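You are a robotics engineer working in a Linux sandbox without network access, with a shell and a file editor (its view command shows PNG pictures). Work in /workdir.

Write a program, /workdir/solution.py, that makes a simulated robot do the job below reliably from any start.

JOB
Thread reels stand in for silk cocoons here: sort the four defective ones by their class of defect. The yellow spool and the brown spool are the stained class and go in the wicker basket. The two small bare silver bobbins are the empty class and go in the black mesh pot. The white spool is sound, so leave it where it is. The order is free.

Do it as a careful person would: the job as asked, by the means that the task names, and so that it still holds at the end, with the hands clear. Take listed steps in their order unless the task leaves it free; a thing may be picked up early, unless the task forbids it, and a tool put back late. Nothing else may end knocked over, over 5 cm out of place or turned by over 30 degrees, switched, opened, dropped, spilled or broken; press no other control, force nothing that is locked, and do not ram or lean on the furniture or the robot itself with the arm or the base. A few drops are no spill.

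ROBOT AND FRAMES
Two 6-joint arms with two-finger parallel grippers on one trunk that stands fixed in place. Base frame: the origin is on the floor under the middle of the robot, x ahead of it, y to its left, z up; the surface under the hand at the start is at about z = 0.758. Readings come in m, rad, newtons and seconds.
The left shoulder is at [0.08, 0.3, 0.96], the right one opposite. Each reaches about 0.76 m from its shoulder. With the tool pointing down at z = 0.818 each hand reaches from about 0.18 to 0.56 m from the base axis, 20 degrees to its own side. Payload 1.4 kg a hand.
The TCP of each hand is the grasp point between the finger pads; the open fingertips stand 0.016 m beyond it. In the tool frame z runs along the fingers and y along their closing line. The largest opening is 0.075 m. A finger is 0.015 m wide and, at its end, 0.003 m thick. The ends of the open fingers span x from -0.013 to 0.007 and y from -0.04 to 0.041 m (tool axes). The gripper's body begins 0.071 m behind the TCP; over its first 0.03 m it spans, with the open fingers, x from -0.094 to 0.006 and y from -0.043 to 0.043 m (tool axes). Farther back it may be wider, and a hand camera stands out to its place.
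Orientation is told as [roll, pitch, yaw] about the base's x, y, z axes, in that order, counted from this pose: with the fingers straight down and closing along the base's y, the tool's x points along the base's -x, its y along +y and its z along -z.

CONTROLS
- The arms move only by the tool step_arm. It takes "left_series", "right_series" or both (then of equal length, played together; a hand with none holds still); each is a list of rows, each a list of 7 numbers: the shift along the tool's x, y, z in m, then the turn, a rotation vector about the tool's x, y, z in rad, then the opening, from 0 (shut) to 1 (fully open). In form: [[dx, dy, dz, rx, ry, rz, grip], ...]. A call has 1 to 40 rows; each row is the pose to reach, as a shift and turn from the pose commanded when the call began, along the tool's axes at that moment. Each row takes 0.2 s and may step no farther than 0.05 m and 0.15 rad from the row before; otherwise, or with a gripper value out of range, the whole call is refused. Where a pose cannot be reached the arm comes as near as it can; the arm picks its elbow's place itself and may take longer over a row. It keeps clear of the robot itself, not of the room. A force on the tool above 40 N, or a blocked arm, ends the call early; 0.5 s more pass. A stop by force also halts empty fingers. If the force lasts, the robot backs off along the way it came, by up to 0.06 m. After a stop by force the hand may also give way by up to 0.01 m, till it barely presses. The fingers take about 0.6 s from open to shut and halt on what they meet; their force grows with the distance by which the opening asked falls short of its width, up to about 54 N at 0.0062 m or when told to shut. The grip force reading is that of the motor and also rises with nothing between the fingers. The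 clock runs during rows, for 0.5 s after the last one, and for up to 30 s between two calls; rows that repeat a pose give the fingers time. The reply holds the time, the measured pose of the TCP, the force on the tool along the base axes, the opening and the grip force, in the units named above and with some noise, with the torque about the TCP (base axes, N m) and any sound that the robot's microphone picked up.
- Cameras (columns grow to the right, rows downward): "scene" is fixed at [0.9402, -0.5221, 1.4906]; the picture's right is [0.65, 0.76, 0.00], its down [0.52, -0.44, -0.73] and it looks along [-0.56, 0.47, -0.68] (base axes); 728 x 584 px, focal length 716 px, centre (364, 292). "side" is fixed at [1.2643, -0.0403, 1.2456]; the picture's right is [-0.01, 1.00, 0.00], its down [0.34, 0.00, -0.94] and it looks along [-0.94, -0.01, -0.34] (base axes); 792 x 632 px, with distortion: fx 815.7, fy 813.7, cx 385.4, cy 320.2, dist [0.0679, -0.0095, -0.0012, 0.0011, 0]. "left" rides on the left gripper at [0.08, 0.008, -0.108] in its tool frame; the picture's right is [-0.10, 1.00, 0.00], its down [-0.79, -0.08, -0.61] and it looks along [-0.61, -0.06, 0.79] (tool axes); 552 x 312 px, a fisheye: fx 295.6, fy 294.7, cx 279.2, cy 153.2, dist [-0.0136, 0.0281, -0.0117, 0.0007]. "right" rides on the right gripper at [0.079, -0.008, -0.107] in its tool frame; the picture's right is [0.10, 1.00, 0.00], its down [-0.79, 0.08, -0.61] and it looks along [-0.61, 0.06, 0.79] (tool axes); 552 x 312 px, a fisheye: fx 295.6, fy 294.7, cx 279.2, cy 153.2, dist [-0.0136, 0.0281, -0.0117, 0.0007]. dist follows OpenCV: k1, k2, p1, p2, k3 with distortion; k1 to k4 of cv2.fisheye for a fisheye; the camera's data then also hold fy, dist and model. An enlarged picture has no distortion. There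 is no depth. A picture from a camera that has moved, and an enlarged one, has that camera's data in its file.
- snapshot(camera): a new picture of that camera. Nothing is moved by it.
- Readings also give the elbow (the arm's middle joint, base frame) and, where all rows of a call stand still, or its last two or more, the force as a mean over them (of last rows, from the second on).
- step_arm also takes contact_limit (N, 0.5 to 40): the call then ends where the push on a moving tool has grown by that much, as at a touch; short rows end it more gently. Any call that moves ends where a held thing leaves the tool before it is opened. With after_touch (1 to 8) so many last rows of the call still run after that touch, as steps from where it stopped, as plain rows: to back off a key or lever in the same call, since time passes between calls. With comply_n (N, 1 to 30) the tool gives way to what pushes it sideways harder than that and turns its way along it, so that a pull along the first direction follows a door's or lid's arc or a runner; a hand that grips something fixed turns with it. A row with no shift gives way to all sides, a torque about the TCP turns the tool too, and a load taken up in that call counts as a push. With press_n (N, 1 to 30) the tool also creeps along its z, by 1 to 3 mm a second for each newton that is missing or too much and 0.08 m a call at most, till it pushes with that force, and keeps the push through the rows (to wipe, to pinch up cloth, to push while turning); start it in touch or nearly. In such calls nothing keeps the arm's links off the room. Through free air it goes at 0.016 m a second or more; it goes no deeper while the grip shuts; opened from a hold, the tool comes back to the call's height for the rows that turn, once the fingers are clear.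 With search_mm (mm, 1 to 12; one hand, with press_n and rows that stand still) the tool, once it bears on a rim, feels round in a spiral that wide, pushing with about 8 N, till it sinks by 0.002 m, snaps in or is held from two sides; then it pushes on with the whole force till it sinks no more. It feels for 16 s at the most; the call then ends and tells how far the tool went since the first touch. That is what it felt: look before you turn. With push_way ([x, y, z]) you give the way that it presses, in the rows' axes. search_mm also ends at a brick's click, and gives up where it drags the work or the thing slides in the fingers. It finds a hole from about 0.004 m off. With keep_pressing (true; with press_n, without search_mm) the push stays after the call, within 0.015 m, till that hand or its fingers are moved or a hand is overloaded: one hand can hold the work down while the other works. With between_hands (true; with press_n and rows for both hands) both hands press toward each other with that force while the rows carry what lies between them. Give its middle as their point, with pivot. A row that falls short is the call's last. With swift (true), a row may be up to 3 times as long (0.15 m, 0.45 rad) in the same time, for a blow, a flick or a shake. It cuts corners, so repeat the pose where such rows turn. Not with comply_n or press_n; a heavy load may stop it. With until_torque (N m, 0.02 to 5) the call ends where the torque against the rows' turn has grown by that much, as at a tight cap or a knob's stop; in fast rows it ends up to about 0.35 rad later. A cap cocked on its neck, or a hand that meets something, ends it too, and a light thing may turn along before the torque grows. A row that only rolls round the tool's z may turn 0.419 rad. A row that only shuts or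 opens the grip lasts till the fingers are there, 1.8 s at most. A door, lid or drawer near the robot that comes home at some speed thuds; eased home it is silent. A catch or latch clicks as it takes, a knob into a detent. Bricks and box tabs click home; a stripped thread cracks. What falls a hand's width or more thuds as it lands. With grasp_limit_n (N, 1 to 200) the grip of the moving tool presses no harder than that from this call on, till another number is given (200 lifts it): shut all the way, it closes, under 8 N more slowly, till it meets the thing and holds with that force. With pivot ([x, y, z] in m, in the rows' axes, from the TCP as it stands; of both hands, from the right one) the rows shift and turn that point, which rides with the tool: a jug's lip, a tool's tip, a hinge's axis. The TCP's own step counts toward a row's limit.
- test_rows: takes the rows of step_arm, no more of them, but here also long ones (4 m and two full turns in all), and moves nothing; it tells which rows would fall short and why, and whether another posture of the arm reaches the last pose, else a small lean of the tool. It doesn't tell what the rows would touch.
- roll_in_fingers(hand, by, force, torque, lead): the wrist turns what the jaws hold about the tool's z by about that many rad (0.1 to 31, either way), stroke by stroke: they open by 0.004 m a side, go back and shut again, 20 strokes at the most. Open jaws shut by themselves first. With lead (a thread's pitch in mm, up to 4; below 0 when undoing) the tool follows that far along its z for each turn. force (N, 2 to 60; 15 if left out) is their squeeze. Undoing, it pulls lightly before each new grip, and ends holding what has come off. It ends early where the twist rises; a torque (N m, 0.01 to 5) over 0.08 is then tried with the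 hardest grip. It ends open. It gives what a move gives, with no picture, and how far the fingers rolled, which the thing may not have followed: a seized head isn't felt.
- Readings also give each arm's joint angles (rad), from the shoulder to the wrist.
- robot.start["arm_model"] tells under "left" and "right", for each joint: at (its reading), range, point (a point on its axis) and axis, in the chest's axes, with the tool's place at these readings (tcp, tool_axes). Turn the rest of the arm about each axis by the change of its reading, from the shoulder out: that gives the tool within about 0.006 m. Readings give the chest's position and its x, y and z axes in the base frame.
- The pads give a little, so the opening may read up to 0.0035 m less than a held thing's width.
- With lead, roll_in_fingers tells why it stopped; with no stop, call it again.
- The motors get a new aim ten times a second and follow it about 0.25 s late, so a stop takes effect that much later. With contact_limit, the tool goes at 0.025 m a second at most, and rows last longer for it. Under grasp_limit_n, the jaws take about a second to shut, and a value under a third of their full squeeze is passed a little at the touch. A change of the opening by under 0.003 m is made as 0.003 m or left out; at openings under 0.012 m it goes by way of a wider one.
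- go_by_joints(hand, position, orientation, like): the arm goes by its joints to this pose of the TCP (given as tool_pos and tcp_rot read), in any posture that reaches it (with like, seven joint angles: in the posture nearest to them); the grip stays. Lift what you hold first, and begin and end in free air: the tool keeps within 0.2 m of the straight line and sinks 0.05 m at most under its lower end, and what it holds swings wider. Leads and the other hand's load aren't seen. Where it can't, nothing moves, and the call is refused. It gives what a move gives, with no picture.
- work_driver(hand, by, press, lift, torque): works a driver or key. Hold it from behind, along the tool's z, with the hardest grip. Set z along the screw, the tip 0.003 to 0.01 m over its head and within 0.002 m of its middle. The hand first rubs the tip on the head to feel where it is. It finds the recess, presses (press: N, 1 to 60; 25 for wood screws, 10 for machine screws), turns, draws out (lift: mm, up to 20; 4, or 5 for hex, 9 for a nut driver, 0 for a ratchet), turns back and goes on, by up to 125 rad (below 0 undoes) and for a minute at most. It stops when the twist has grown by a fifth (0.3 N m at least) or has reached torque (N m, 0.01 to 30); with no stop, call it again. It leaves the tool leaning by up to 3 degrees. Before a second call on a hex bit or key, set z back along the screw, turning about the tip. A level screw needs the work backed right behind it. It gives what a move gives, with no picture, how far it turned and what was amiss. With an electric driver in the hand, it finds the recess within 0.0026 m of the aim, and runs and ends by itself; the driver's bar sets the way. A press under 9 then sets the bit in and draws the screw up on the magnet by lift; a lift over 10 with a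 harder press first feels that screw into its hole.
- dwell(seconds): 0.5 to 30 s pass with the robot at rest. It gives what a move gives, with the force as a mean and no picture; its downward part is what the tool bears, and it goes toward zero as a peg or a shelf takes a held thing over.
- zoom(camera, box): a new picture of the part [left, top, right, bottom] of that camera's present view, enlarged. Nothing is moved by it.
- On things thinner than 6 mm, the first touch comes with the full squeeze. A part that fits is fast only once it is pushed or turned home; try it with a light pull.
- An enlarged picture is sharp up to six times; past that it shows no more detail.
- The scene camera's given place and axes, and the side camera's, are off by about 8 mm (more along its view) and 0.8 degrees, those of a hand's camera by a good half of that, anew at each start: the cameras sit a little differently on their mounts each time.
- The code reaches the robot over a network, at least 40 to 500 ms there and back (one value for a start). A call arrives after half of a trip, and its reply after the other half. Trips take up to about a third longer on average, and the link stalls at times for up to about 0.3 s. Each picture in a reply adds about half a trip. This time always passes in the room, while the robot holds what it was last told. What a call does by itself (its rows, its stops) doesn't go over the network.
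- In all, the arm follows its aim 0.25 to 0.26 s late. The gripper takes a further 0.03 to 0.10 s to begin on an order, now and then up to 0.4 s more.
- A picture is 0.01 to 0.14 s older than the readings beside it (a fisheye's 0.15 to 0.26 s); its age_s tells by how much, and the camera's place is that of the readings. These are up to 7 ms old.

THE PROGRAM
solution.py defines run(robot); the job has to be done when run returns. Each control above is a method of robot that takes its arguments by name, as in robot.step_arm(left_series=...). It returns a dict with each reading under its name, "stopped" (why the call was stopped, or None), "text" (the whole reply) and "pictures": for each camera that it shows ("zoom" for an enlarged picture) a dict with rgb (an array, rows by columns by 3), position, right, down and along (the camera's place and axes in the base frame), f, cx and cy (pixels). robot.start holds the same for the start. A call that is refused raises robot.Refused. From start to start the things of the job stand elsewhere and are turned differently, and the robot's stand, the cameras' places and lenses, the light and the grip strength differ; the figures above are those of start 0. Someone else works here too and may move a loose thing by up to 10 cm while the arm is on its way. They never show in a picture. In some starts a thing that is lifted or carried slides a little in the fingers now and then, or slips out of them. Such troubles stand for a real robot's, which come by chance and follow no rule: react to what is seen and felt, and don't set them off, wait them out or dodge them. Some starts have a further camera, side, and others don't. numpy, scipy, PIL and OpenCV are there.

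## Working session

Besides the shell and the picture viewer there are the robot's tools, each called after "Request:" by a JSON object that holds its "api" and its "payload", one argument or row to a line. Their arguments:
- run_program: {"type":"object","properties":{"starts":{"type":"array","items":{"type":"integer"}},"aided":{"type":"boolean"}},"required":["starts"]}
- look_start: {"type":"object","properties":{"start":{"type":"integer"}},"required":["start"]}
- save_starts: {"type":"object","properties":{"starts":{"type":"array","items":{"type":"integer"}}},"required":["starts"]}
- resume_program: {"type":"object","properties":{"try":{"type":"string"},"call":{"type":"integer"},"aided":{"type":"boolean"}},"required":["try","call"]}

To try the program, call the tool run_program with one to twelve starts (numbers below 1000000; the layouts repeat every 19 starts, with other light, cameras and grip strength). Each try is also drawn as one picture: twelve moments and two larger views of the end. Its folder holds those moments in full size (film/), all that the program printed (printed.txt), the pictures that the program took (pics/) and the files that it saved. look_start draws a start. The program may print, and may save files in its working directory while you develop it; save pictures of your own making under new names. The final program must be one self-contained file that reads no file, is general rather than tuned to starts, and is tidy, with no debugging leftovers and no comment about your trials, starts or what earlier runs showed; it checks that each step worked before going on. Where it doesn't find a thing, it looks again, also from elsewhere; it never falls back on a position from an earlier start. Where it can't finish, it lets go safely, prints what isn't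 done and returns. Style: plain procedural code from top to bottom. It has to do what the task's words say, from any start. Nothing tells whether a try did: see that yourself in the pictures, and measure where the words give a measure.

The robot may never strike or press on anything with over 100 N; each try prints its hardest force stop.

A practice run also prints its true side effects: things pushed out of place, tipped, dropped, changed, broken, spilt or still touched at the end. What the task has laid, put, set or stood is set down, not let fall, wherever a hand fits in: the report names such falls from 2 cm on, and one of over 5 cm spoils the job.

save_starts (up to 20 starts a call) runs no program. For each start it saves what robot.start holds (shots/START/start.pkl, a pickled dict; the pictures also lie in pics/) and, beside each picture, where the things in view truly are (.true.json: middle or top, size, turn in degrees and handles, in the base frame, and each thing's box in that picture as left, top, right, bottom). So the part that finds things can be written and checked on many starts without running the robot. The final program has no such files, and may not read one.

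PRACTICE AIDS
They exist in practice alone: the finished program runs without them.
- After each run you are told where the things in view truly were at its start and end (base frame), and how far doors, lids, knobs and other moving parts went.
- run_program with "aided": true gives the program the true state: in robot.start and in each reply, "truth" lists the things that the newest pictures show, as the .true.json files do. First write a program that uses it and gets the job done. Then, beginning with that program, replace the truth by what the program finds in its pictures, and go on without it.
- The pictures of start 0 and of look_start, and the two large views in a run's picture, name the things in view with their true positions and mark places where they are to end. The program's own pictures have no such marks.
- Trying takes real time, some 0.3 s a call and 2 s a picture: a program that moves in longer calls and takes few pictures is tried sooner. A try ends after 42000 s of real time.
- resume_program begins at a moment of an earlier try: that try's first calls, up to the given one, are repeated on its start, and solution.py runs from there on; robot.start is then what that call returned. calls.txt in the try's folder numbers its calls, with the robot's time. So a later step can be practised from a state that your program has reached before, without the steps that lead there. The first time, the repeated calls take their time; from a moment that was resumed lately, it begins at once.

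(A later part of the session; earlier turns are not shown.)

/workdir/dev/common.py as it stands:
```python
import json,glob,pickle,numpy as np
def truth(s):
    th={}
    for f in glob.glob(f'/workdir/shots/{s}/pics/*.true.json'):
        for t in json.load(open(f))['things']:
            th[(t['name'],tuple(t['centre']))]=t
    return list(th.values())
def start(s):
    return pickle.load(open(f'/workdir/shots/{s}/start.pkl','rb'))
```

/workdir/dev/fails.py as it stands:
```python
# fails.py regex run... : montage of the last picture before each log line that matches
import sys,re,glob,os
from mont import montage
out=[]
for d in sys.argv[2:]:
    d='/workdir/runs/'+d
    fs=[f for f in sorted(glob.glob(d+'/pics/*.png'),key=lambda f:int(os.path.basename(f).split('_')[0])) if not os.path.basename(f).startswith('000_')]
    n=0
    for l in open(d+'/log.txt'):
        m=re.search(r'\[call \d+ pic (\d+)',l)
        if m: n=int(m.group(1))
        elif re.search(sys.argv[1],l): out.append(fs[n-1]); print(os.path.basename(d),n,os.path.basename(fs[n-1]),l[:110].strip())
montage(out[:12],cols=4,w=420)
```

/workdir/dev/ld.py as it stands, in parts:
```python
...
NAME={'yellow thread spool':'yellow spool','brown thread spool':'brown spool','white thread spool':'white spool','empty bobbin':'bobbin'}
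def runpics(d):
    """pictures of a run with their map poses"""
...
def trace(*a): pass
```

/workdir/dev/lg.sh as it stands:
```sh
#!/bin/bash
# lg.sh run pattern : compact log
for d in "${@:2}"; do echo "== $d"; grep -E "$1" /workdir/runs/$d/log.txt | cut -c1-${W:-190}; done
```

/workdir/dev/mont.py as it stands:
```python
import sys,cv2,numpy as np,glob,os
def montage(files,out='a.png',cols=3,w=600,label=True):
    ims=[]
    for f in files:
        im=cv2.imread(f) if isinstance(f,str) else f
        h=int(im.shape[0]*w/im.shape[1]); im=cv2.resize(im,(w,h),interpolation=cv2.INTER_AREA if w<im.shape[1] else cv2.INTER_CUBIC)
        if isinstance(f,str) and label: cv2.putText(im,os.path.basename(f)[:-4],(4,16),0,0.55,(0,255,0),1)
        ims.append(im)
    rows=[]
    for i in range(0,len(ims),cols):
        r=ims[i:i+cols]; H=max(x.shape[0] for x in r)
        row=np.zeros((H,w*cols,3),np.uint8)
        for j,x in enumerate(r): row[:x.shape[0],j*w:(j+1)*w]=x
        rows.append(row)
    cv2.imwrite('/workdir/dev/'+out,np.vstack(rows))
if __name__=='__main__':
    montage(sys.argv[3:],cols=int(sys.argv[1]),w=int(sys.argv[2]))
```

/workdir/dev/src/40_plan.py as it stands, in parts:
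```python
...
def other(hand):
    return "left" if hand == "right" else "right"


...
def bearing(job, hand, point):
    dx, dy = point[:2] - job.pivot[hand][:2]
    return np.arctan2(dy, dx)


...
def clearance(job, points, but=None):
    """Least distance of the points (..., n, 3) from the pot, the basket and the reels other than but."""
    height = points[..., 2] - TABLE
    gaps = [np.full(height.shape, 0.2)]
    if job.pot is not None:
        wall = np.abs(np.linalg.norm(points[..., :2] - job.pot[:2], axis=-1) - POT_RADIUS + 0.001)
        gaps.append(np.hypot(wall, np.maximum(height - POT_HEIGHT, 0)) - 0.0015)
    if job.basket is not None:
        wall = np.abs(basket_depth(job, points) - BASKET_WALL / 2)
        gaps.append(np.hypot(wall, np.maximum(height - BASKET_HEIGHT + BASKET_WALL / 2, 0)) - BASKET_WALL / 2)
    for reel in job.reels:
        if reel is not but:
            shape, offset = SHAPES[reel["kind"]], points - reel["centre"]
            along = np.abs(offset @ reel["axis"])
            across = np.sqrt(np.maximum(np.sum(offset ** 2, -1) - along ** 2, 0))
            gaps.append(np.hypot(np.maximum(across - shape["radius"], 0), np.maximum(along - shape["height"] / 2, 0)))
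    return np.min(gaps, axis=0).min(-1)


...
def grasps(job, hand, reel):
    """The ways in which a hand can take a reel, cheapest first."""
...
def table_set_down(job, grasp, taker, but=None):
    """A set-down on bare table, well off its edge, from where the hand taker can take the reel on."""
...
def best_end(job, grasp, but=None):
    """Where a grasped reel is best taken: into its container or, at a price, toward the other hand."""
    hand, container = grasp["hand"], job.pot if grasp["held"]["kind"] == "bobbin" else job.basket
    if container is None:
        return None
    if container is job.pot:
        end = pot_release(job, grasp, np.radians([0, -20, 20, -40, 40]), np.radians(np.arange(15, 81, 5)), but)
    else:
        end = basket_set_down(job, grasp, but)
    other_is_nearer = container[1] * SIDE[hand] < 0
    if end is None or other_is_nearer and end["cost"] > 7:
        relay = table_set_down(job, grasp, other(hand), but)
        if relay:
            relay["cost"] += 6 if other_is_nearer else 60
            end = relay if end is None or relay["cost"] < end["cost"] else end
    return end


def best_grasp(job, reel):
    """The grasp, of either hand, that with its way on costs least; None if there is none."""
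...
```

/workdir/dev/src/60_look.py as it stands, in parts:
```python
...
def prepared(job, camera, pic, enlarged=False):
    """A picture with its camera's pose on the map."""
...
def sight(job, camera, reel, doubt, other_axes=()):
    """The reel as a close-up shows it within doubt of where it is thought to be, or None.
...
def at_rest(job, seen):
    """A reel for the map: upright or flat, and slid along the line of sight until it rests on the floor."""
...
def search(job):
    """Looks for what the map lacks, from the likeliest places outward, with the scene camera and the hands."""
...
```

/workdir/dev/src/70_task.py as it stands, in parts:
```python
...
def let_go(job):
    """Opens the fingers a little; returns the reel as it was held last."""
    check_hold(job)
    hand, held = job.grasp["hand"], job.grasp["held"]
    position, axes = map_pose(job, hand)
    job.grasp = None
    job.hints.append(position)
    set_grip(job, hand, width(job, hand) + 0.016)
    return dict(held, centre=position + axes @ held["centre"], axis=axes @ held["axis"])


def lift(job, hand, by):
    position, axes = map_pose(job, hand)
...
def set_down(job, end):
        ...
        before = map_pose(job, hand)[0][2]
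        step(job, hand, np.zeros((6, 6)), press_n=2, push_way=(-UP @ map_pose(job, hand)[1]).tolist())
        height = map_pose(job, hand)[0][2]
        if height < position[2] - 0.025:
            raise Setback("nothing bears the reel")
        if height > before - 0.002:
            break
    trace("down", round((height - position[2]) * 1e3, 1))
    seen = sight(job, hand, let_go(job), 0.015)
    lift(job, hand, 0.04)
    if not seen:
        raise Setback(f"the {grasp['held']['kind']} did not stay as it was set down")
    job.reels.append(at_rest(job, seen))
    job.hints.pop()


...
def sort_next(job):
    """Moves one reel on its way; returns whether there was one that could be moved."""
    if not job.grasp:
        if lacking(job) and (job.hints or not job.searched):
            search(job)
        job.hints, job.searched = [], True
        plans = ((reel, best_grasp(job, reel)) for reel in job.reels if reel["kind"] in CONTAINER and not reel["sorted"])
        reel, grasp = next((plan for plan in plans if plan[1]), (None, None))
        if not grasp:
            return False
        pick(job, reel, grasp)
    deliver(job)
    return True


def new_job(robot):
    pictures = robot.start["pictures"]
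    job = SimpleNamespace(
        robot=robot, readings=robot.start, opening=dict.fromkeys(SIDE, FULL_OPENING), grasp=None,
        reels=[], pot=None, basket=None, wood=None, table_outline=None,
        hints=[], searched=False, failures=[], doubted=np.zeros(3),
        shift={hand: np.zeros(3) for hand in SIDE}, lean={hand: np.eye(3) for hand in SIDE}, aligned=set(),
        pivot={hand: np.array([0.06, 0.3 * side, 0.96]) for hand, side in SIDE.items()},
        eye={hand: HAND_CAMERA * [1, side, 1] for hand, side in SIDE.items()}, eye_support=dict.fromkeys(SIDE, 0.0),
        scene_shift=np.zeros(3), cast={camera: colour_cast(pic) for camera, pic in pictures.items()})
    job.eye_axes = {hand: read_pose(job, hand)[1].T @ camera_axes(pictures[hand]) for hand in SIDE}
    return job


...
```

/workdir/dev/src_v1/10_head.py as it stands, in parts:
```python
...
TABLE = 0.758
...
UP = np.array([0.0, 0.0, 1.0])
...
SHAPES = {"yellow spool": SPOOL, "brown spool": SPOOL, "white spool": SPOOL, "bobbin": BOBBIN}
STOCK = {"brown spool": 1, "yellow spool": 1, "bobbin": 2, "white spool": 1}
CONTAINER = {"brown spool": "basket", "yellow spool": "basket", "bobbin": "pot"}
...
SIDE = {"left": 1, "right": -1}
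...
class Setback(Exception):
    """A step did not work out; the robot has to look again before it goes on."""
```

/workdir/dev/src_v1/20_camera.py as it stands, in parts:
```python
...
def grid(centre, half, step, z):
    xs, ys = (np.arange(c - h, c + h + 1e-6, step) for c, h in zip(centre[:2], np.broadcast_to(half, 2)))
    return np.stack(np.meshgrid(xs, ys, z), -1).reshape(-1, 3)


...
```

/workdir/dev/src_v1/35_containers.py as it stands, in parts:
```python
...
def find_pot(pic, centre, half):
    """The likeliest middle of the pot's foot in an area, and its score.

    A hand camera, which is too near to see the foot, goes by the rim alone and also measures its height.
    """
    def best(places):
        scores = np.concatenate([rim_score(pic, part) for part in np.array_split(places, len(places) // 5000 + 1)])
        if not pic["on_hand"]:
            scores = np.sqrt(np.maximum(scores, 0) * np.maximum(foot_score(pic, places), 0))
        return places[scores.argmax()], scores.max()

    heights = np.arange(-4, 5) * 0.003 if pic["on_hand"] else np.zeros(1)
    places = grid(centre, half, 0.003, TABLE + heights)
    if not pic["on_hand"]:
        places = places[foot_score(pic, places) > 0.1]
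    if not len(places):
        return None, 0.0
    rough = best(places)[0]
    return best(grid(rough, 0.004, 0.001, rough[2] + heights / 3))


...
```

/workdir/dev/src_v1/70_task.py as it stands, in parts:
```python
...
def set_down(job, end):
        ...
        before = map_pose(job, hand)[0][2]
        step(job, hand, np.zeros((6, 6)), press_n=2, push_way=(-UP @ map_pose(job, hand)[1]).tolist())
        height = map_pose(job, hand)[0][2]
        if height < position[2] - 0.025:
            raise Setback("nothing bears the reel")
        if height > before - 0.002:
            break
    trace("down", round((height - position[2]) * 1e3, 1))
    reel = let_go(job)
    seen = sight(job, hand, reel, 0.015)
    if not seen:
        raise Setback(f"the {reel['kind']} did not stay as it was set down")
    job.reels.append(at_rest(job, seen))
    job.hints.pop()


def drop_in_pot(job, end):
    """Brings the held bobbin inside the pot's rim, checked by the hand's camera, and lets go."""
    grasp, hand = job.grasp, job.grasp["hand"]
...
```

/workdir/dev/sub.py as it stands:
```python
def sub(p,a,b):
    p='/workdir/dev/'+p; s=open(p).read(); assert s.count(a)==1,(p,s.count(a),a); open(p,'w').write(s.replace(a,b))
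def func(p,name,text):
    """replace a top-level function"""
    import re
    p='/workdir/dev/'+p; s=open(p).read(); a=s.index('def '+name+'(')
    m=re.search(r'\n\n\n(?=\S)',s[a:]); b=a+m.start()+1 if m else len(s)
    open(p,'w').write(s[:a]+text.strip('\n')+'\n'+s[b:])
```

View /workdir/dev/a.png

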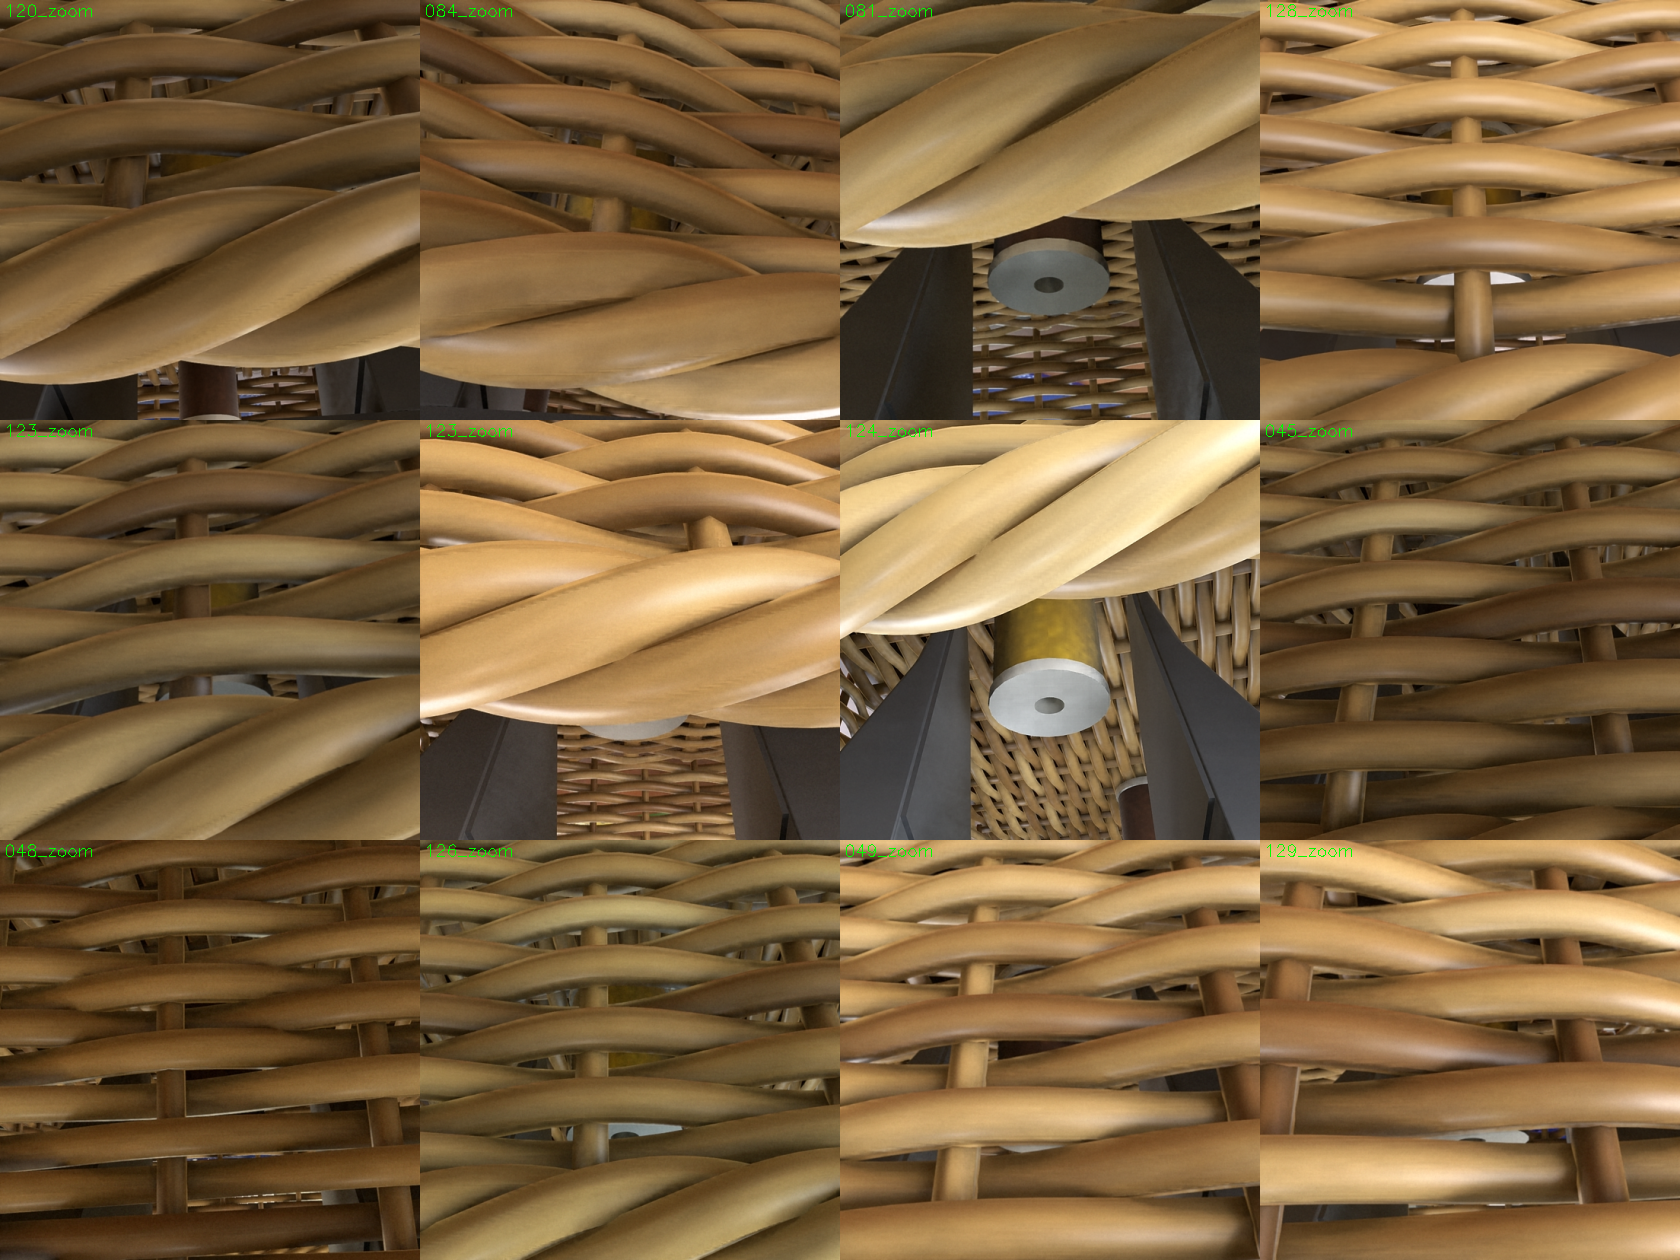

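```bash
cd /workdir/dev; cat ld.py; cat > t_plan2.py <<'E'
import sys,re,time
from ld import *
import ld
S=ld.S if hasattr(ld,'S') else None
E
```

```text
import glob,time,pickle,sys
for _f in sorted(glob.glob('/workdir/dev/src/*.py')): exec(compile(open(_f).read(),_f,'exec'))
from common import truth,start
from mont import montage
np.set_printoptions(precision=3,suppress=True,linewidth=170)
def prep(c,on_hand=False,cast=None):
    c=dict(c); c['axes']=camera_axes(c); c['on_hand']=on_hand; c['enlarged']=False; c['cast']=cast or colour_cast(c); return c
NAME={'yellow thread spool':'yellow spool','brown thread spool':'brown spool','white thread spool':'white spool','empty bobbin':'bobbin'}
def runpics(d):
    """pictures of a run with their map poses"""
    import os
    d=d if d.startswith('/') else '/workdir/runs/'+d
    fs=[f for f in sorted(glob.glob(d+'/pics/*.png'),key=lambda f:int(os.path.basename(f).split('_')[0])) if not os.path.basename(f).startswith('000_')]
    out=[]
    for r in pickle.load(open(d+'/pics.pkl','rb')):
        r=dict(r); r['file']=fs[r['n']-1]; r['rgb']=cv2.imread(r['file'])[...,::-1].copy(); out.append(r)
    return out
def draw(pic,pts,col=(0,255,0),im=None):
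    im=pic['rgb'][...,::-1].copy() if im is None else im
    for u,v in project(pic,pts).reshape(-1,2): cv2.circle(im,(int(round(u)),int(round(v))),1,col,-1)
    return im
def trace(*a): pass
```

```bash
cd /workdir/dev; cat common.py; python3 - <<'E'
from common import *
t=truth(14) if True else None
import json
print(type(t)); print(str(t)[:1500])
E
```

```text
import json,glob,pickle,numpy as np
def truth(s):
    th={}
    for f in glob.glob(f'/workdir/shots/{s}/pics/*.true.json'):
        for t in json.load(open(f))['things']:
            th[(t['name'],tuple(t['centre']))]=t
    return list(th.values())
def start(s):
    return pickle.load(open(f'/workdir/shots/{s}/start.pkl','rb'))
<class 'list'>
[{'name': 'empty bobbin', 'centre': [0.597, -0.12, 0.764], 'size': [0.02, 0.02, 0.012], 'yaw': -168.0, 'tilt': 0, 'foot_top_z': [0.758, 0.77], 'box': [52, 209, 65, 224]}, {'name': 'pen pot', 'centre': [0.557, -0.022, 0.807], 'size': [0.08, 0.08, 0.098], 'yaw': 18.0, 'tilt': 0, 'foot_top_z': [0.758, 0.856], 'box': [26, 176, 114, 274]}, {'name': 'empty bobbin', 'centre': [0.572, -0.168, 0.764], 'size': [0.02, 0.02, 0.012], 'yaw': 23.0, 'tilt': 0, 'foot_top_z': [0.758, 0.77], 'box': [29, 199, 42, 213]}, {'name': 'brown thread spool', 'centre': [0.447, -0.106, 0.779], 'size': [0.028, 0.028, 0.043], 'yaw': 50.0, 'tilt': 0, 'foot_top_z': [0.758, 0.801], 'box': [-7, 139, 23, 174]}, {'name': 'finished-work basket', 'centre': [0.672, 0.195, 0.808], 'size': [0.32, 0.22, 0.1], 'yaw': -162.0, 'tilt': 0, 'foot_top_z': [0.758, 0.858], 'box': [90, 166, 302, 311]}, {'name': 'yellow thread spool', 'centre': [0.49, -0.22, 0.779], 'size': [0.028, 0.028, 0.043], 'yaw': 5.0, 'tilt': 0, 'foot_top_z': [0.758, 0.801], 'box': [-21, 165, 5, 197]}, {'name': 'white thread spool', 'centre': [0.64, -0.238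, 0.779], 'size': [0.028, 0.028, 0.043], 'yaw': 178.0, 'tilt': 0, 'foot_top_z': [0.758, 0.801], 'box': [20, 219, 44, 249]}, {'name': 'middle table drawer', 'centre': [0.511, -0.2, 0.666], 'handles': [[0.371, -0.2, 0.679]], 'moves': 'slides', 'axis': [-1.0, 0.0, 0.0], 'now': 0.0, 'shut_open': [0.0, 0.24], 'box': [-28, 71, 63, 116]}, {'name': 'right table drawer', 'centre': [0.511, -0.48, 0.666], 'handles':
```

```bash
cd /workdir/dev; cat > t_plan.py <<'E'
# plans the whole job on true layouts: t_plan.py a b [jitter]
import sys,time
from ld import *
from multiprocessing import Pool
JIT=float(sys.argv[3]) if len(sys.argv)>3 else 0
def mkjob(s):
    st=start(s%39); rng=np.random.default_rng(s)
    job=new_job(SimpleNamespace(start=st))
    pic=prepared(job,'scene',st['pictures']['scene'])
    places = grid([0.6, 0.0], [0.4, 0.7], 0.005, TABLE)
    T=truth(s%39)
    d=[t for t in T if 'drawer' in t['name']][0]; x0=d['centre'][0]-0.511+0.37
    on=(places[:,0]>x0)&(places[:,0]<x0+0.6)
    job.wood=places[on][:,:2]; job.table_outline=cv2.convexHull((job.wood*1000).astype(np.float32))
    j=lambda: np.r_[rng.uniform(-JIT,JIT,2),0]
    off=j()
    for t in T:
        c=np.array(t['centre'])+off
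        if t['name'] in NAME and c[2]<0.79 and all(np.linalg.norm(c-r['centre'])>0.005 for r in job.reels):
            k=NAME[t['name']]; c[2]=TABLE+SHAPES[k]['height']/2
            job.reels.append({'kind':k,'centre':c,'axis':UP,'sorted':False})
        if t['name']=='pen pot': job.pot=np.r_[c[:2],TABLE]
        if 'basket' in t['name']: job.basket=np.r_[c[:2],np.radians(t['yaw'])]
    job.wood=job.wood+off[:2]; job.table_outline=cv2.convexHull((job.wood*1000).astype(np.float32))
    return job
def one(s):
    job=mkjob(s); out=[]; t0=time.process_time()
    for _ in range(9):
        reel,g=next_move(job)
        if not g: break
        job.reels=[r for r in job.reels if r is not reel]
        e=best_end(job,g)
        if 'place' in e:
            inb=e['place'][2]>TABLE
            job.reels.append({'kind':reel['kind'],'centre':e['place']+SHAPES[reel['kind']]['height']/2*UP,'axis':UP,'sorted':inb})
            if not inb: job.relays.append(e['place'])
            out.append('%s %s t%d g%.1f %s gap%d'%(reel['kind'][:2],g['hand'][0],round(np.degrees(g['tilt'])),g['cost'],'B' if inb else 'relay',e['gap']*1e3))
        else:
            job.reels.append({'kind':'bobbin','centre':job.pot+0.01*UP,'axis':UP,'sorted':True})
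            out.append('bo %s t%d g%.1f P t%d z%d'%(g['hand'][0],round(np.degrees(g['tilt'])),g['cost'],round(np.degrees(e['tilt'])),((e['pose'][0]+e['pose'][1]@g['held']['centre'])[2]-TABLE)*1e3))
    left=[r['kind'] for r in job.reels if r['kind'] in CONTAINER and not r['sorted']]
    return '%d %s %s cpu%.0f'%(s,' | '.join(out),'LEFT %s'%left if left else '',time.process_time()-t0)
if __name__=='__main__':
    with Pool(8) as p:
        for l in p.imap(one,range(int(sys.argv[1]),int(sys.argv[2]))): print(l)
E
python3 - <<'E'
from sub import *
p='src/40_plan.py'
sub(p,'''            gaps.append(np.hypot(np.maximum(across - shape["radius"], 0), np.maximum(along - shape["height"] / 2, 0)))
''','''            gap = np.hypot(np.maximum(across - shape["radius"], 0), np.maximum(along - shape["height"] / 2, 0))
            gaps.append(gap * (2 if reel["sorted"] else 1))
''')
sub(p,'''    """Least distance of the points (..., n, 3) from the pot, the basket and the reels other than but."""''',
'''    """Least distance of the points (..., n, 3) from the pot, the basket and the reels other than but.

    A reel that is already sorted needs only half the room.
    """''')
sub(p,'''    other_is_nearer = container[1] * SIDE[hand] < 0
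    if end is None or other_is_nearer and end["cost"] > 7:
        relay = table_set_down(job, grasp, other(hand), but)
        if relay:
            relay["cost"] += 6 if other_is_nearer else 60
''','''    passed_on = any(np.linalg.norm((place - grasp["pose"][0])[:2]) < 0.04 for place in job.relays)
    relay_helps = container[1] * SIDE[hand] < 0 and not passed_on
    if end is None or relay_helps and end["cost"] > 7:
        relay = table_set_down(job, grasp, other(hand), but)
        if relay:
            relay["cost"] += 6 if relay_helps else 200
''')
func(p,'best_grasp','''def best_grasp(job, reel, ways):
    """Of the ways to take a reel, the one that with its way on costs least; None if none leads on."""
    best, least, tried = None, np.inf, set()
    for grasp in sorted(ways, key=lambda grasp: grasp["cost"]):
        sort = grasp["hand"], grasp["width"], reel["kind"] == "bobbin" or grasp["tilt"]
        if sort not in tried and grasp["cost"] + 1.5 < least:
            tried.add(sort)
            end = best_end(job, grasp, reel)
            if end and grasp["cost"] + end["cost"] < least:
                best, least = grasp, grasp["cost"] + end["cost"]
    trace("plan", reel["kind"], reel["centre"].round(3), best and (best["hand"], round(np.degrees(best["tilt"])), round(np.degrees(best["yaw"] - bearing(job, best["hand"], reel["centre"]))), best["opening"], round(best["cost"], 1), round(least, 1)))
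    return best


def next_move(job):
    """The unsorted reel that stands most freely and has been tried least, and its grasp."""
    options = [(reel, grasps(job, "left", reel) + grasps(job, "right", reel))
               for reel in job.reels if reel["kind"] in CONTAINER and not reel["sorted"]]
    options.sort(key=lambda option: min((grasp["cost"] for grasp in option[1]), default=np.inf)
                 + max(job.tries[option[0]["kind"]] / STOCK[option[0]["kind"]] - 2, 0))
    for reel, ways in options:
        grasp = best_grasp(job, reel, ways)
        if grasp:
            return reel, grasp
    return None, None
''')
p='src/70_task.py'
sub(p,'''        plans = ((reel, best_grasp(job, reel)) for reel in job.reels if reel["kind"] in CONTAINER and not reel["sorted"])
        reel, grasp = next((plan for plan in plans if plan[1]), (None, None))
        if not grasp:
            return False
''','''        reel, grasp = next_move(job)
        if not grasp:
            return False
        job.tries[reel["kind"]] += 1
''')
sub(p,'''hints=[], searched=False, failures=[], doubted=np.zeros(3),''','''hints=[], searched=False, failures=[], relays=[], tries=dict.fromkeys(STOCK, 0), doubted=np.zeros(3),''')
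sub(p,'''    seen = sight(job, hand, let_go(job), 0.015)
    lift(job, hand, 0.04)
    if not seen:
        raise Setback(f"the {grasp['held']['kind']} did not stay as it was set down")
    job.reels.append(at_rest(job, seen))
    job.hints.pop()
''','''    reel = let_go(job)
    lift(job, hand, 0.04)
    if not into_basket:
        job.relays.append(end["place"])
        reel = sight(job, hand, reel, 0.015)
        if not reel:
            raise Setback(f"the {grasp['held']['kind']} did not stay as it was set down")
    job.reels.append(at_rest(job, reel))
    job.hints.pop()
''')
sub(p,'''    return dict(held, centre=position + axes @ held["centre"], axis=axes @ held["axis"])


def lift''','''    centre = position + axes @ held["centre"]
    return dict(held, centre=centre, axis=axes @ held["axis"], eye=centre + UP)


def lift''')
E
nproc; python3 t_plan.py 0 19
```

```text
2
0 br l t40 g2.1 B gap40 | ye r t15 g1.2 relay gap49 | ye l t15 g1.2 B gap33 | bo r t15 g1.2 P t45 z86 | bo r t15 g1.2 P t45 z86  cpu54
1 ye l t45 g2.3 B gap37 | br l t20 g1.9 B gap35 | bo r t15 g1.3 P t30 z80 | bo r t45 g3.4 P t30 z71  cpu37
2 ye r t15 g1.4 relay gap46 | ye l t15 g1.2 B gap35 | bo r t20 g1.4 P t45 z88 | br l t25 g1.6 B gap29 | bo l t35 g1.9 P t40 z82  cpu38
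3 br l t40 g2.1 B gap40 | bo r t20 g1.5 P t50 z91 | ye r t30 g1.7 relay gap40 | ye l t15 g1.6 B gap35 | bo r t35 g1.9 P t50 z91  cpu36
4 br r t35 g1.9 relay gap40 | ye r t15 g1.2 relay gap41 | ye l t30 g1.7 B gap39 | bo r t15 g1.3 P t50 z88 | bo r t20 g1.4 P t50 z91 | br l t15 g1.7 B gap35  cpu59
5 ye r t20 g1.4 relay gap40 | bo r t15 g1.2 P t45 z86 | ye l t30 g1.9 B gap40 | br l t20 g1.8 B gap35 | bo r t35 g1.9 P t45 z86  cpu38
6 ye r t45 g2.3 relay gap38 | bo r t15 g1.2 P t25 z71 | bo r t15 g1.2 P t25 z70 | ye l t25 g1.6 B gap30 | br r t45 g2.3 relay gap38 | br l t25 g1.6 B gap29  cpu53
7 ye r t15 g1.2 relay gap41 | ye l t15 g1.2 B gap44 | bo r t15 g1.2 P t25 z71 | bo r t15 g1.3 P t25 z71 | br l t30 g1.7 B gap39  cpu36
8 ye r t20 g1.4 B gap31 | bo r t15 g1.3 P t55 z91 | bo r t20 g1.5 P t55 z94 | br r t35 g3.5 B gap16  cpu20
9 bo r t15 g1.2 P t60 z97 | br r t15 g1.3 relay gap87 | br l t10 g1.4 B gap37 | bo r t20 g1.4 P t60 z97 | ye r t25 g2.9 relay gap103 | ye l t15 g1.2 B gap35  cpu54
10 br r t30 g1.7 relay gap42 | bo r t15 g1.3 P t60 z97 | br l t25 g1.6 B gap30 | ye r t30 g1.7 relay gap42 | bo r t15 g1.2 P t60 z97 | ye l t35 g1.9 B gap21  cpu49
11 ye r t25 g1.6 relay gap56 | ye l t15 g1.2 B gap35 | br l t40 g2.1 B gap31 | bo r t15 g1.8 P t70 z103 | bo r t15 g1.2 P t70 z103  cpu31
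12 ye r t15 g1.2 relay gap39 | ye l t15 g1.2 B gap34 | bo r t15 g1.2 P t45 z86 | br l t35 g1.9 B gap29 | bo r t15 g1.4 P t45 z86  cpu48
13 br l t45 g2.6 B gap33 | bo r t15 g1.2 P t50 z94 | bo r t15 g1.2 P t50 z94 | ye r t35 g1.9 relay gap44 | ye l t15 g1.2 B gap32  cpu30
14 ye r t30 g1.7 relay gap40 | br l t25 g1.8 B gap30 | ye l t25 g1.6 B gap11 | bo r t20 g1.6 P t30 z74 | bo r t25 g1.8 P t30 z74  cpu49
15 br l t45 g2.3 B gap17 | bo r t15 g1.2 P t40 z86 | bo r t20 g1.7 P t40 z86 | ye r t40 g2.5 relay gap41 | ye l t25 g3.0 B gap30  cpu33
16 ye r t35 g1.9 relay gap41 | bo r t15 g1.3 P t65 z100 | ye l t20 g1.4 B gap33 | bo r t15 g1.7 P t65 z100 | br l t45 g2.3 B gap20  cpu32
17 br l t25 g1.6 B gap29 | bo r t15 g1.3 P t45 z91 | bo r t15 g1.3 P t45 z91 | ye r t20 g1.4 relay gap41 | ye l t30 g1.7 B gap22  cpu55
18 br l t45 g2.8 B gap29 | bo r t15 g1.2 P t65 z100 | bo r t20 g1.4 P t65 z100 | ye r t30 g2.8 relay gap41 | ye l t20 g1.6 B gap34  cpu38
```

```bash
cd /workdir/dev; ./lg.sh '^pot ' 010_start{7,8,9,10,11,12,13,16,17,18} | tr '\n' ';' | sed 's/==/\n/g'; python3 fails.py 'pot is not where' 010_start8 010_start10 010_start16 010_start18; sed -i 's/montage(out\[:12\],cols=4,w=420)/montage(out[:12],cols=2 if len(out)<5 else 4,w=800 if len(out)<5 else 420)/' fails.py;  python3 fails.py 'pot is not where' 010_start8 010_start10 010_start16 010_start18
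```

```text
 010_start7;pot [-3. -2.  3.] 0.67 tilt 25;pot [-5.  2.  4.] 0.71 tilt 25;
 010_start8;pot [87. 64. -8.] 0.55 tilt 46;pot [-7.  7. 12.] 0.72 tilt 46;pot [ 3.  3. -2.] 0.64 tilt 50;pot [-3.  5. 10.] 0.70 tilt 46;pot [0. 3. 1.] 0.71 tilt 50;
 010_start9;pot [-7.  3.  3.] 0.70 tilt 46;pot [11.  2. -1.] 0.56 tilt 60;pot [-7.  2.  3.] 0.71 tilt 46;pot [10.  4. -1.] 0.55 tilt 60;
 010_start10;pot [-1.  3.  8.] 0.55 tilt 46;pot [56. 26. -3.] 0.42 tilt 65;pot [ 0.  2. -1.] 0.64 tilt 46;pot [ 0. -2. -1.] 0.48 tilt 65;pot [-2. -1.  5.] 0.62 tilt 46;pot [ 3.  0. -1.] 0.51 tilt 65;
 010_start11;pot [-2.  4.  3.] 0.60 tilt 46;pot [-6.  1.  1.] 0.41 tilt 70;pot [-4.  2.  4.] 0.65 tilt 46;pot [-4. -5. -1.] 0.45 tilt 70;
 010_start12;pot [-3. -4.  1.] 0.79 tilt 46;pot [ 3. -2. -1.] 0.78 tilt 50;pot [-1. -1. -1.] 0.79 tilt 46;pot [ 1. -1.  0.] 0.84 tilt 50;
 010_start13;pot [-3.  0. -4.] 0.76 tilt 46;pot [ 4.  1. -4.] 0.54 tilt 55;pot [-3. -2. -5.] 0.79 tilt 46;pot [10.  0. -4.] 0.53 tilt 60;
 010_start16;pot [-4. -5.  8.] 0.53 tilt 46;pot [ 61.  15. -12.] 0.52 tilt 65;pot [-1. -1.  1.] 0.67 tilt 46;pot [ 59.  17. -12.] 0.52 tilt 65;pot [-1.  0.  6.] 0.62 tilt 46;pot [49. 12.  4.] 0.38 tilt 65;
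 010_start17;pot [-1.  6.  6.] 0.73 tilt 45;pot [0. 7. 7.] 0.81 tilt 45;
 010_start18;pot [-2.  0. 10.] 0.59 tilt 46;pot [89. 29. -3.] 0.39 tilt 65;pot [0. 0. 1.] 0.65 tilt 46;pot [75. 98.  0.] 0.49 tilt 65;pot [ 1. -7.  8.] 0.74 tilt 46;pot [-25.  -4.   6.] 0.43 tilt 65;010_start8 45 123_right.png SETBACK the pot is not where it was
010_start10 51 157_right.png SETBACK the pot is not where it was
010_start16 50 159_right.png SETBACK the pot is not where it was
010_start18 52 152_right.png SETBACK the pot is not where it was
010_start8 45 123_right.png SETBACK the pot is not where it was
010_start10 51 157_right.png SETBACK the pot is not where it was
010_start16 50 159_right.png SETBACK the pot is not where it was
010_start18 52 152_right.png SETBACK the pot is not where it was
```

View /workdir/dev/a.png

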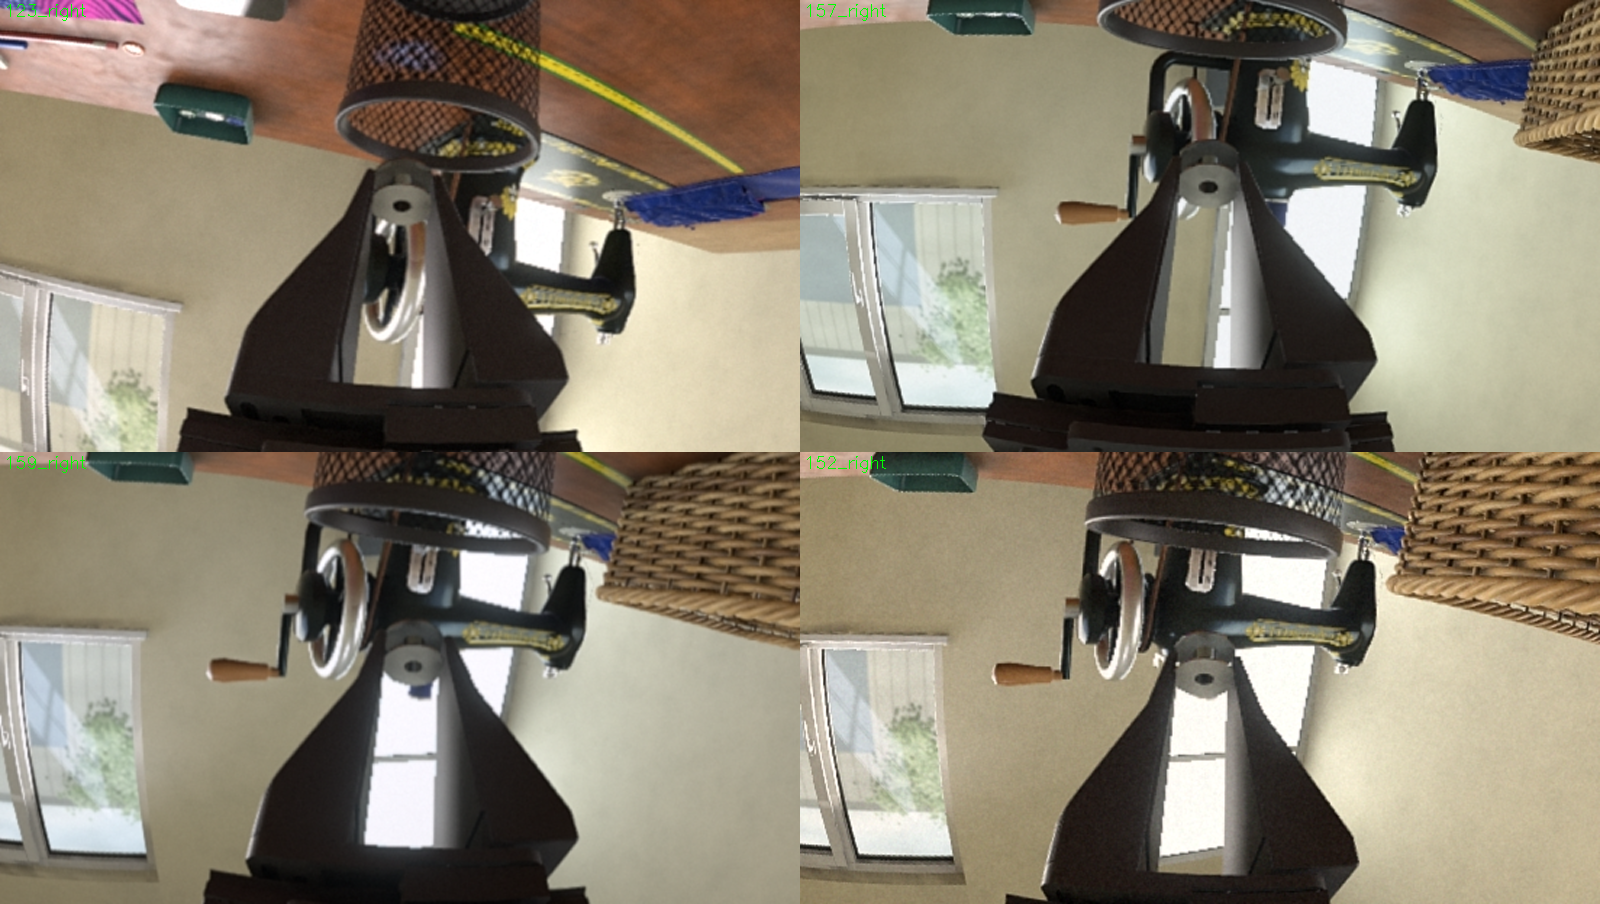

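```bash
cd /workdir/dev; cat > t_pot.py <<'E'
import sys,re
from ld import *
num=lambda s:np.array([float(x) for x in re.findall(r'-?\d+\.?\d*(?:e-?\d+)?',s)])
for d in sys.argv[1:]:
    L=open('/workdir/runs/%s/log.txt'%d).read().splitlines()
    sights={s['n']:s for s in pickle.load(open('/workdir/runs/%s/sights.pkl'%d,'rb'))}
    looks=[];n=0
    for l in L:
        m=re.search(r'\[call \d+ pic (\d+)',l)
        if m: n=int(m.group(1))
        if 'TRUTH pen pot' in l: tp=num(l)[:3]
        if 'TRUTH empty bobbin' in l and num(l)[2]>0.84: tb=num(l)[:3]
        if l.startswith('survey'): pot=num(l)[3:6]; looks=[]
        if l.startswith('pot '): looks.append(l)
        if l.startswith('held') and looks:
            e=(sights[n]['out']['centre']-pot)-(tb-np.r_[tp[:2],TABLE])
            print(d,'err after',(e*1e3).round(0),looks); looks=[]
E
python3 t_pot.py 010_start{7,8,9,10,11,12,13,16,17,18}
```

```text
010_start7 err after [1. 1. 0.] ['pot [-3. -2.  3.] 0.67 tilt 25']
010_start7 err after [1. 0. 1.] ['pot [-5.  2.  4.] 0.71 tilt 25']
010_start8 err after [-3. -4.  3.] ['pot [-7.  7. 12.] 0.72 tilt 46', 'pot [ 3.  3. -2.] 0.64 tilt 50']
010_start8 err after [-2. -3. -2.] ['pot [-3.  5. 10.] 0.70 tilt 46', 'pot [0. 3. 1.] 0.71 tilt 50']
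010_start9 err after [-9. -3.  4.] ['pot [-7.  3.  3.] 0.70 tilt 46', 'pot [11.  2. -1.] 0.56 tilt 60']
010_start9 err after [-5.  3. 22.] ['pot [-7.  2.  3.] 0.71 tilt 46', 'pot [10.  4. -1.] 0.55 tilt 60']
010_start10 err after [0. 1. 0.] ['pot [ 0.  2. -1.] 0.64 tilt 46', 'pot [ 0. -2. -1.] 0.48 tilt 65']
010_start10 err after [-0.  1.  3.] ['pot [-2. -1.  5.] 0.62 tilt 46', 'pot [ 3.  0. -1.] 0.51 tilt 65']
010_start11 err after [6. 0. 1.] ['pot [-2.  4.  3.] 0.60 tilt 46', 'pot [-6.  1.  1.] 0.41 tilt 70']
010_start11 err after [6. 6. 3.] ['pot [-4.  2.  4.] 0.65 tilt 46', 'pot [-4. -5. -1.] 0.45 tilt 70']
010_start12 err after [1. 1. 1.] ['pot [-3. -4.  1.] 0.79 tilt 46', 'pot [ 3. -2. -1.] 0.78 tilt 50']
010_start12 err after [1. 1. 1.] ['pot [-1. -1. -1.] 0.79 tilt 46', 'pot [ 1. -1.  0.] 0.84 tilt 50']
010_start13 err after [-0.  1.  2.] ['pot [-3.  0. -4.] 0.76 tilt 46', 'pot [ 4.  1. -4.] 0.54 tilt 55']
010_start13 err after [-7.  2.  1.] ['pot [-3. -2. -5.] 0.79 tilt 46', 'pot [10.  0. -4.] 0.53 tilt 60']
010_start16 err after [1. 4. 1.] ['pot [-1. -1.  1.] 0.67 tilt 46', 'pot [ 59.  17. -12.] 0.52 tilt 65']
010_start16 err after [-0.  0.  3.] ['pot [-1.  0.  6.] 0.62 tilt 46', 'pot [49. 12.  4.] 0.38 tilt 65']
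010_start17 err after [ 2. -0.  1.] ['pot [-1.  6.  6.] 0.73 tilt 45']
010_start17 err after [-0. -0.  1.] ['pot [0. 7. 7.] 0.81 tilt 45']
010_start18 err after [-1. -0.  3.] ['pot [0. 0. 1.] 0.65 tilt 46', 'pot [75. 98.  0.] 0.49 tilt 65']
010_start18 err after [-2. -1.  5.] ['pot [ 1. -7.  8.] 0.74 tilt 46', 'pot [-25.  -4.   6.] 0.43 tilt 65']
```

```bash
cd /workdir/dev; sed -i 's/heights = np.arange(-4, 5) \* 0.003 if pic\["on_hand"\]/heights = np.arange(-7, 8) * 0.003 if pic["on_hand"]/; s/rough\[2\] + heights \/ 3))/rough[2] + heights \/ 5))/' src/35_containers.py; cat > t_pot2.py <<'E'
import sys,re
from ld import *
num=lambda s:np.array([float(x) for x in re.findall(r'-?\d+\.?\d*(?:e-?\d+)?',s)])
rng=np.random.default_rng(0)
for d in sys.argv[1:]:
    L=open('/workdir/runs/%s/log.txt'%d).read().splitlines()
    P={p['n']:p for p in runpics(d)}
    for l in L:
        m=re.search(r'\[call \d+ pic (\d+)',l)
        if m: n=int(m.group(1))
        if l.startswith('survey'): pot=num(l)[3:6]
        if l.startswith('pot ') and num(l)[-1]<47:
            p,s=find_pot(P[n],pot,0.027)
            fs=[]
            for a in np.arange(6)*np.pi/3+rng.uniform(0,1):
                r=rng.uniform(0.055,0.1); fs.append(find_pot(P[n],pot+r*np.array([np.cos(a),np.sin(a),0]),0.027)[1])
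            print(d,((p-pot)*1e3).round(),'%.2f'%s,'false',np.round(fs,2))
E
time python3 t_pot2.py 010_start{7,8,9,10,11,12,13,16,17,18}; grep -n -A22 'pot \[10.  4. -1.\]' ../runs/010_start9/log.txt | cut -c1-170
```

```text
010_start7 [-3. -2.  3.] 0.67 false [0.32 0.16 0.32 0.21 0.27 0.25]
010_start7 [-4.  3.  4.] 0.71 false [0.24 0.11 0.11 0.31 0.28 0.23]
010_start8 [-1.  8. 17.] 0.58 false [0.54 0.26 0.3  0.29 0.33 0.3 ]
010_start8 [-5.  8. 11.] 0.73 false [0.41 0.58 0.23 0.29 0.29 0.38]
010_start8 [-1.  6. 10.] 0.73 false [0.57 0.35 0.39 0.27 0.36 0.32]
010_start9 [-7.  3.  3.] 0.70 false [0.39 0.4  0.29 0.26 0.24 0.26]
010_start9 [-7.  2.  3.] 0.71 false [0.46 0.44 0.24 0.31 0.3  0.35]
010_start10 [0. 3. 8.] 0.56 false [0.37 0.33 0.21 0.26 0.36 0.36]
010_start10 [ 0.  2. -1.] 0.63 false [0.38 0.27 0.29 0.37 0.38 0.32]
010_start10 [-1. -1.  5.] 0.63 false [0.47 0.36 0.22 0.27 0.3  0.31]
010_start11 [-4.  3.  4.] 0.60 false [0.44 0.34 0.27 0.2  0.34 0.21]
010_start11 [-1.  3.  3.] 0.64 false [0.3  0.32 0.22 0.25 0.3  0.38]
010_start12 [-2. -4.  1.] 0.79 false [0.39 0.32 0.23 0.32 0.27 0.34]
010_start12 [-1. -1. -1.] 0.78 false [0.47 0.26 0.24 0.15 0.29 0.29]
010_start13 [-3.  0. -4.] 0.78 false [0.31 0.34 0.34 0.22 0.29 0.36]
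010_start13 [-3. -2. -5.] 0.79 false [0.41 0.29 0.36 0.23 0.2  0.31]
010_start16 [-5. -6.  8.] 0.54 false [0.32 0.25 0.2  0.31 0.28 0.3 ]
010_start16 [-1. -1.  1.] 0.67 false [0.4  0.28 0.22 0.22 0.26 0.3 ]
010_start16 [-1.  0.  6.] 0.62 false [0.45 0.23 0.29 0.24 0.32 0.32]
010_start17 [-1.  6.  6.] 0.73 false [0.37 0.26 0.26 0.2  0.31 0.31]
010_start17 [0. 7. 7.] 0.83 false [0.36 0.29 0.39 0.26 0.21 0.25]
010_start18 [ 0.  1. 10.] 0.59 false [0.48 0.28 0.36 0.26 0.25 0.35]
010_start18 [-1.  0.  1.] 0.64 false [0.51 0.25 0.22 0.23 0.3  0.26]
010_start18 [ 0. -8.  8.] 0.74 false [0.46 0.3  0.26 0.29 0.29 0.32]
516:pot [10.  4. -1.] 0.55 tilt 60
517-  [call 189 pic 72 zoom {'camera': 'right', 'box': [218.0, 64.0, 350.0, 196.0]}]
518-  fit bobbin 0.95 aside 0.3
519-  fit None 0.57 aside 4.3
520-  fit bobbin 0.63 aside 0.5
521-  fit bobbin 0.80 aside 6.7
522-  fit bobbin 0.68 aside 7.1
523-sight right bobbin doubt 0.015 ('dev', ([-2.4, -1.4, -0.5]), 'axis', ([-0.614, -0.263,  0.744]), '0.95', 'bobbin', None)
524-held [ 1.8 -0.3 -2.2] tilt 19
525-   TRUTH empty bobbin [ 0.701 -0.006  0.899] -8.0
526-step right 298.0 [ 0.6711 -0.0253  0.9078] F [-14.0, -7.3, -1.4] w 0.0186  
527-   TRUTH empty bobbin [ 0.699 -0.007  0.878] -7.0
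528-step right 299.2 [ 0.6694 -0.0262  0.8877] F [-9.7, -4.7, -0.2] w 0.0186  
529-   TRUTH empty bobbin [ 0.699 -0.008  0.854] -8.0
530-step right 300.6 [ 0.6691 -0.0265  0.8644] F [1.5, 1.0, 1.2] w 0.0186  
531-   TRUTH empty bobbin [ 0.684 -0.026  0.768] -139.0
532-step right 301.8 [ 0.669  -0.0264  0.8642] F [0.3, 0.3, 1.2] w 0.0346  
533-step right 303.3 [ 0.667  -0.0279  0.8807] F [-1.3, 0.1, -2.0] w 0.0346  
534-step right 304.5 [ 0.6694 -0.0269  0.9043] F [-1.2, 0.4, -2.8] w 0.0346  
535-step right 305.5 [ 0.668  -0.0274  0.9237] F [-1.2, -0.2, -1.4] w 0.0346  
536-step right 312.3 [ 0.2169 -0.5657  0.9281] F [-1.2, 1.0, -2.1] w 0.0346  
537-  [call 198 pic 73 snapshot {'camera': 'scene'}]
538-basket [ 0.5755  0.2483 -0.7904] 8772 0.55
real	0m22.625s
user	0m22.042s
sys	0m0.481s
```

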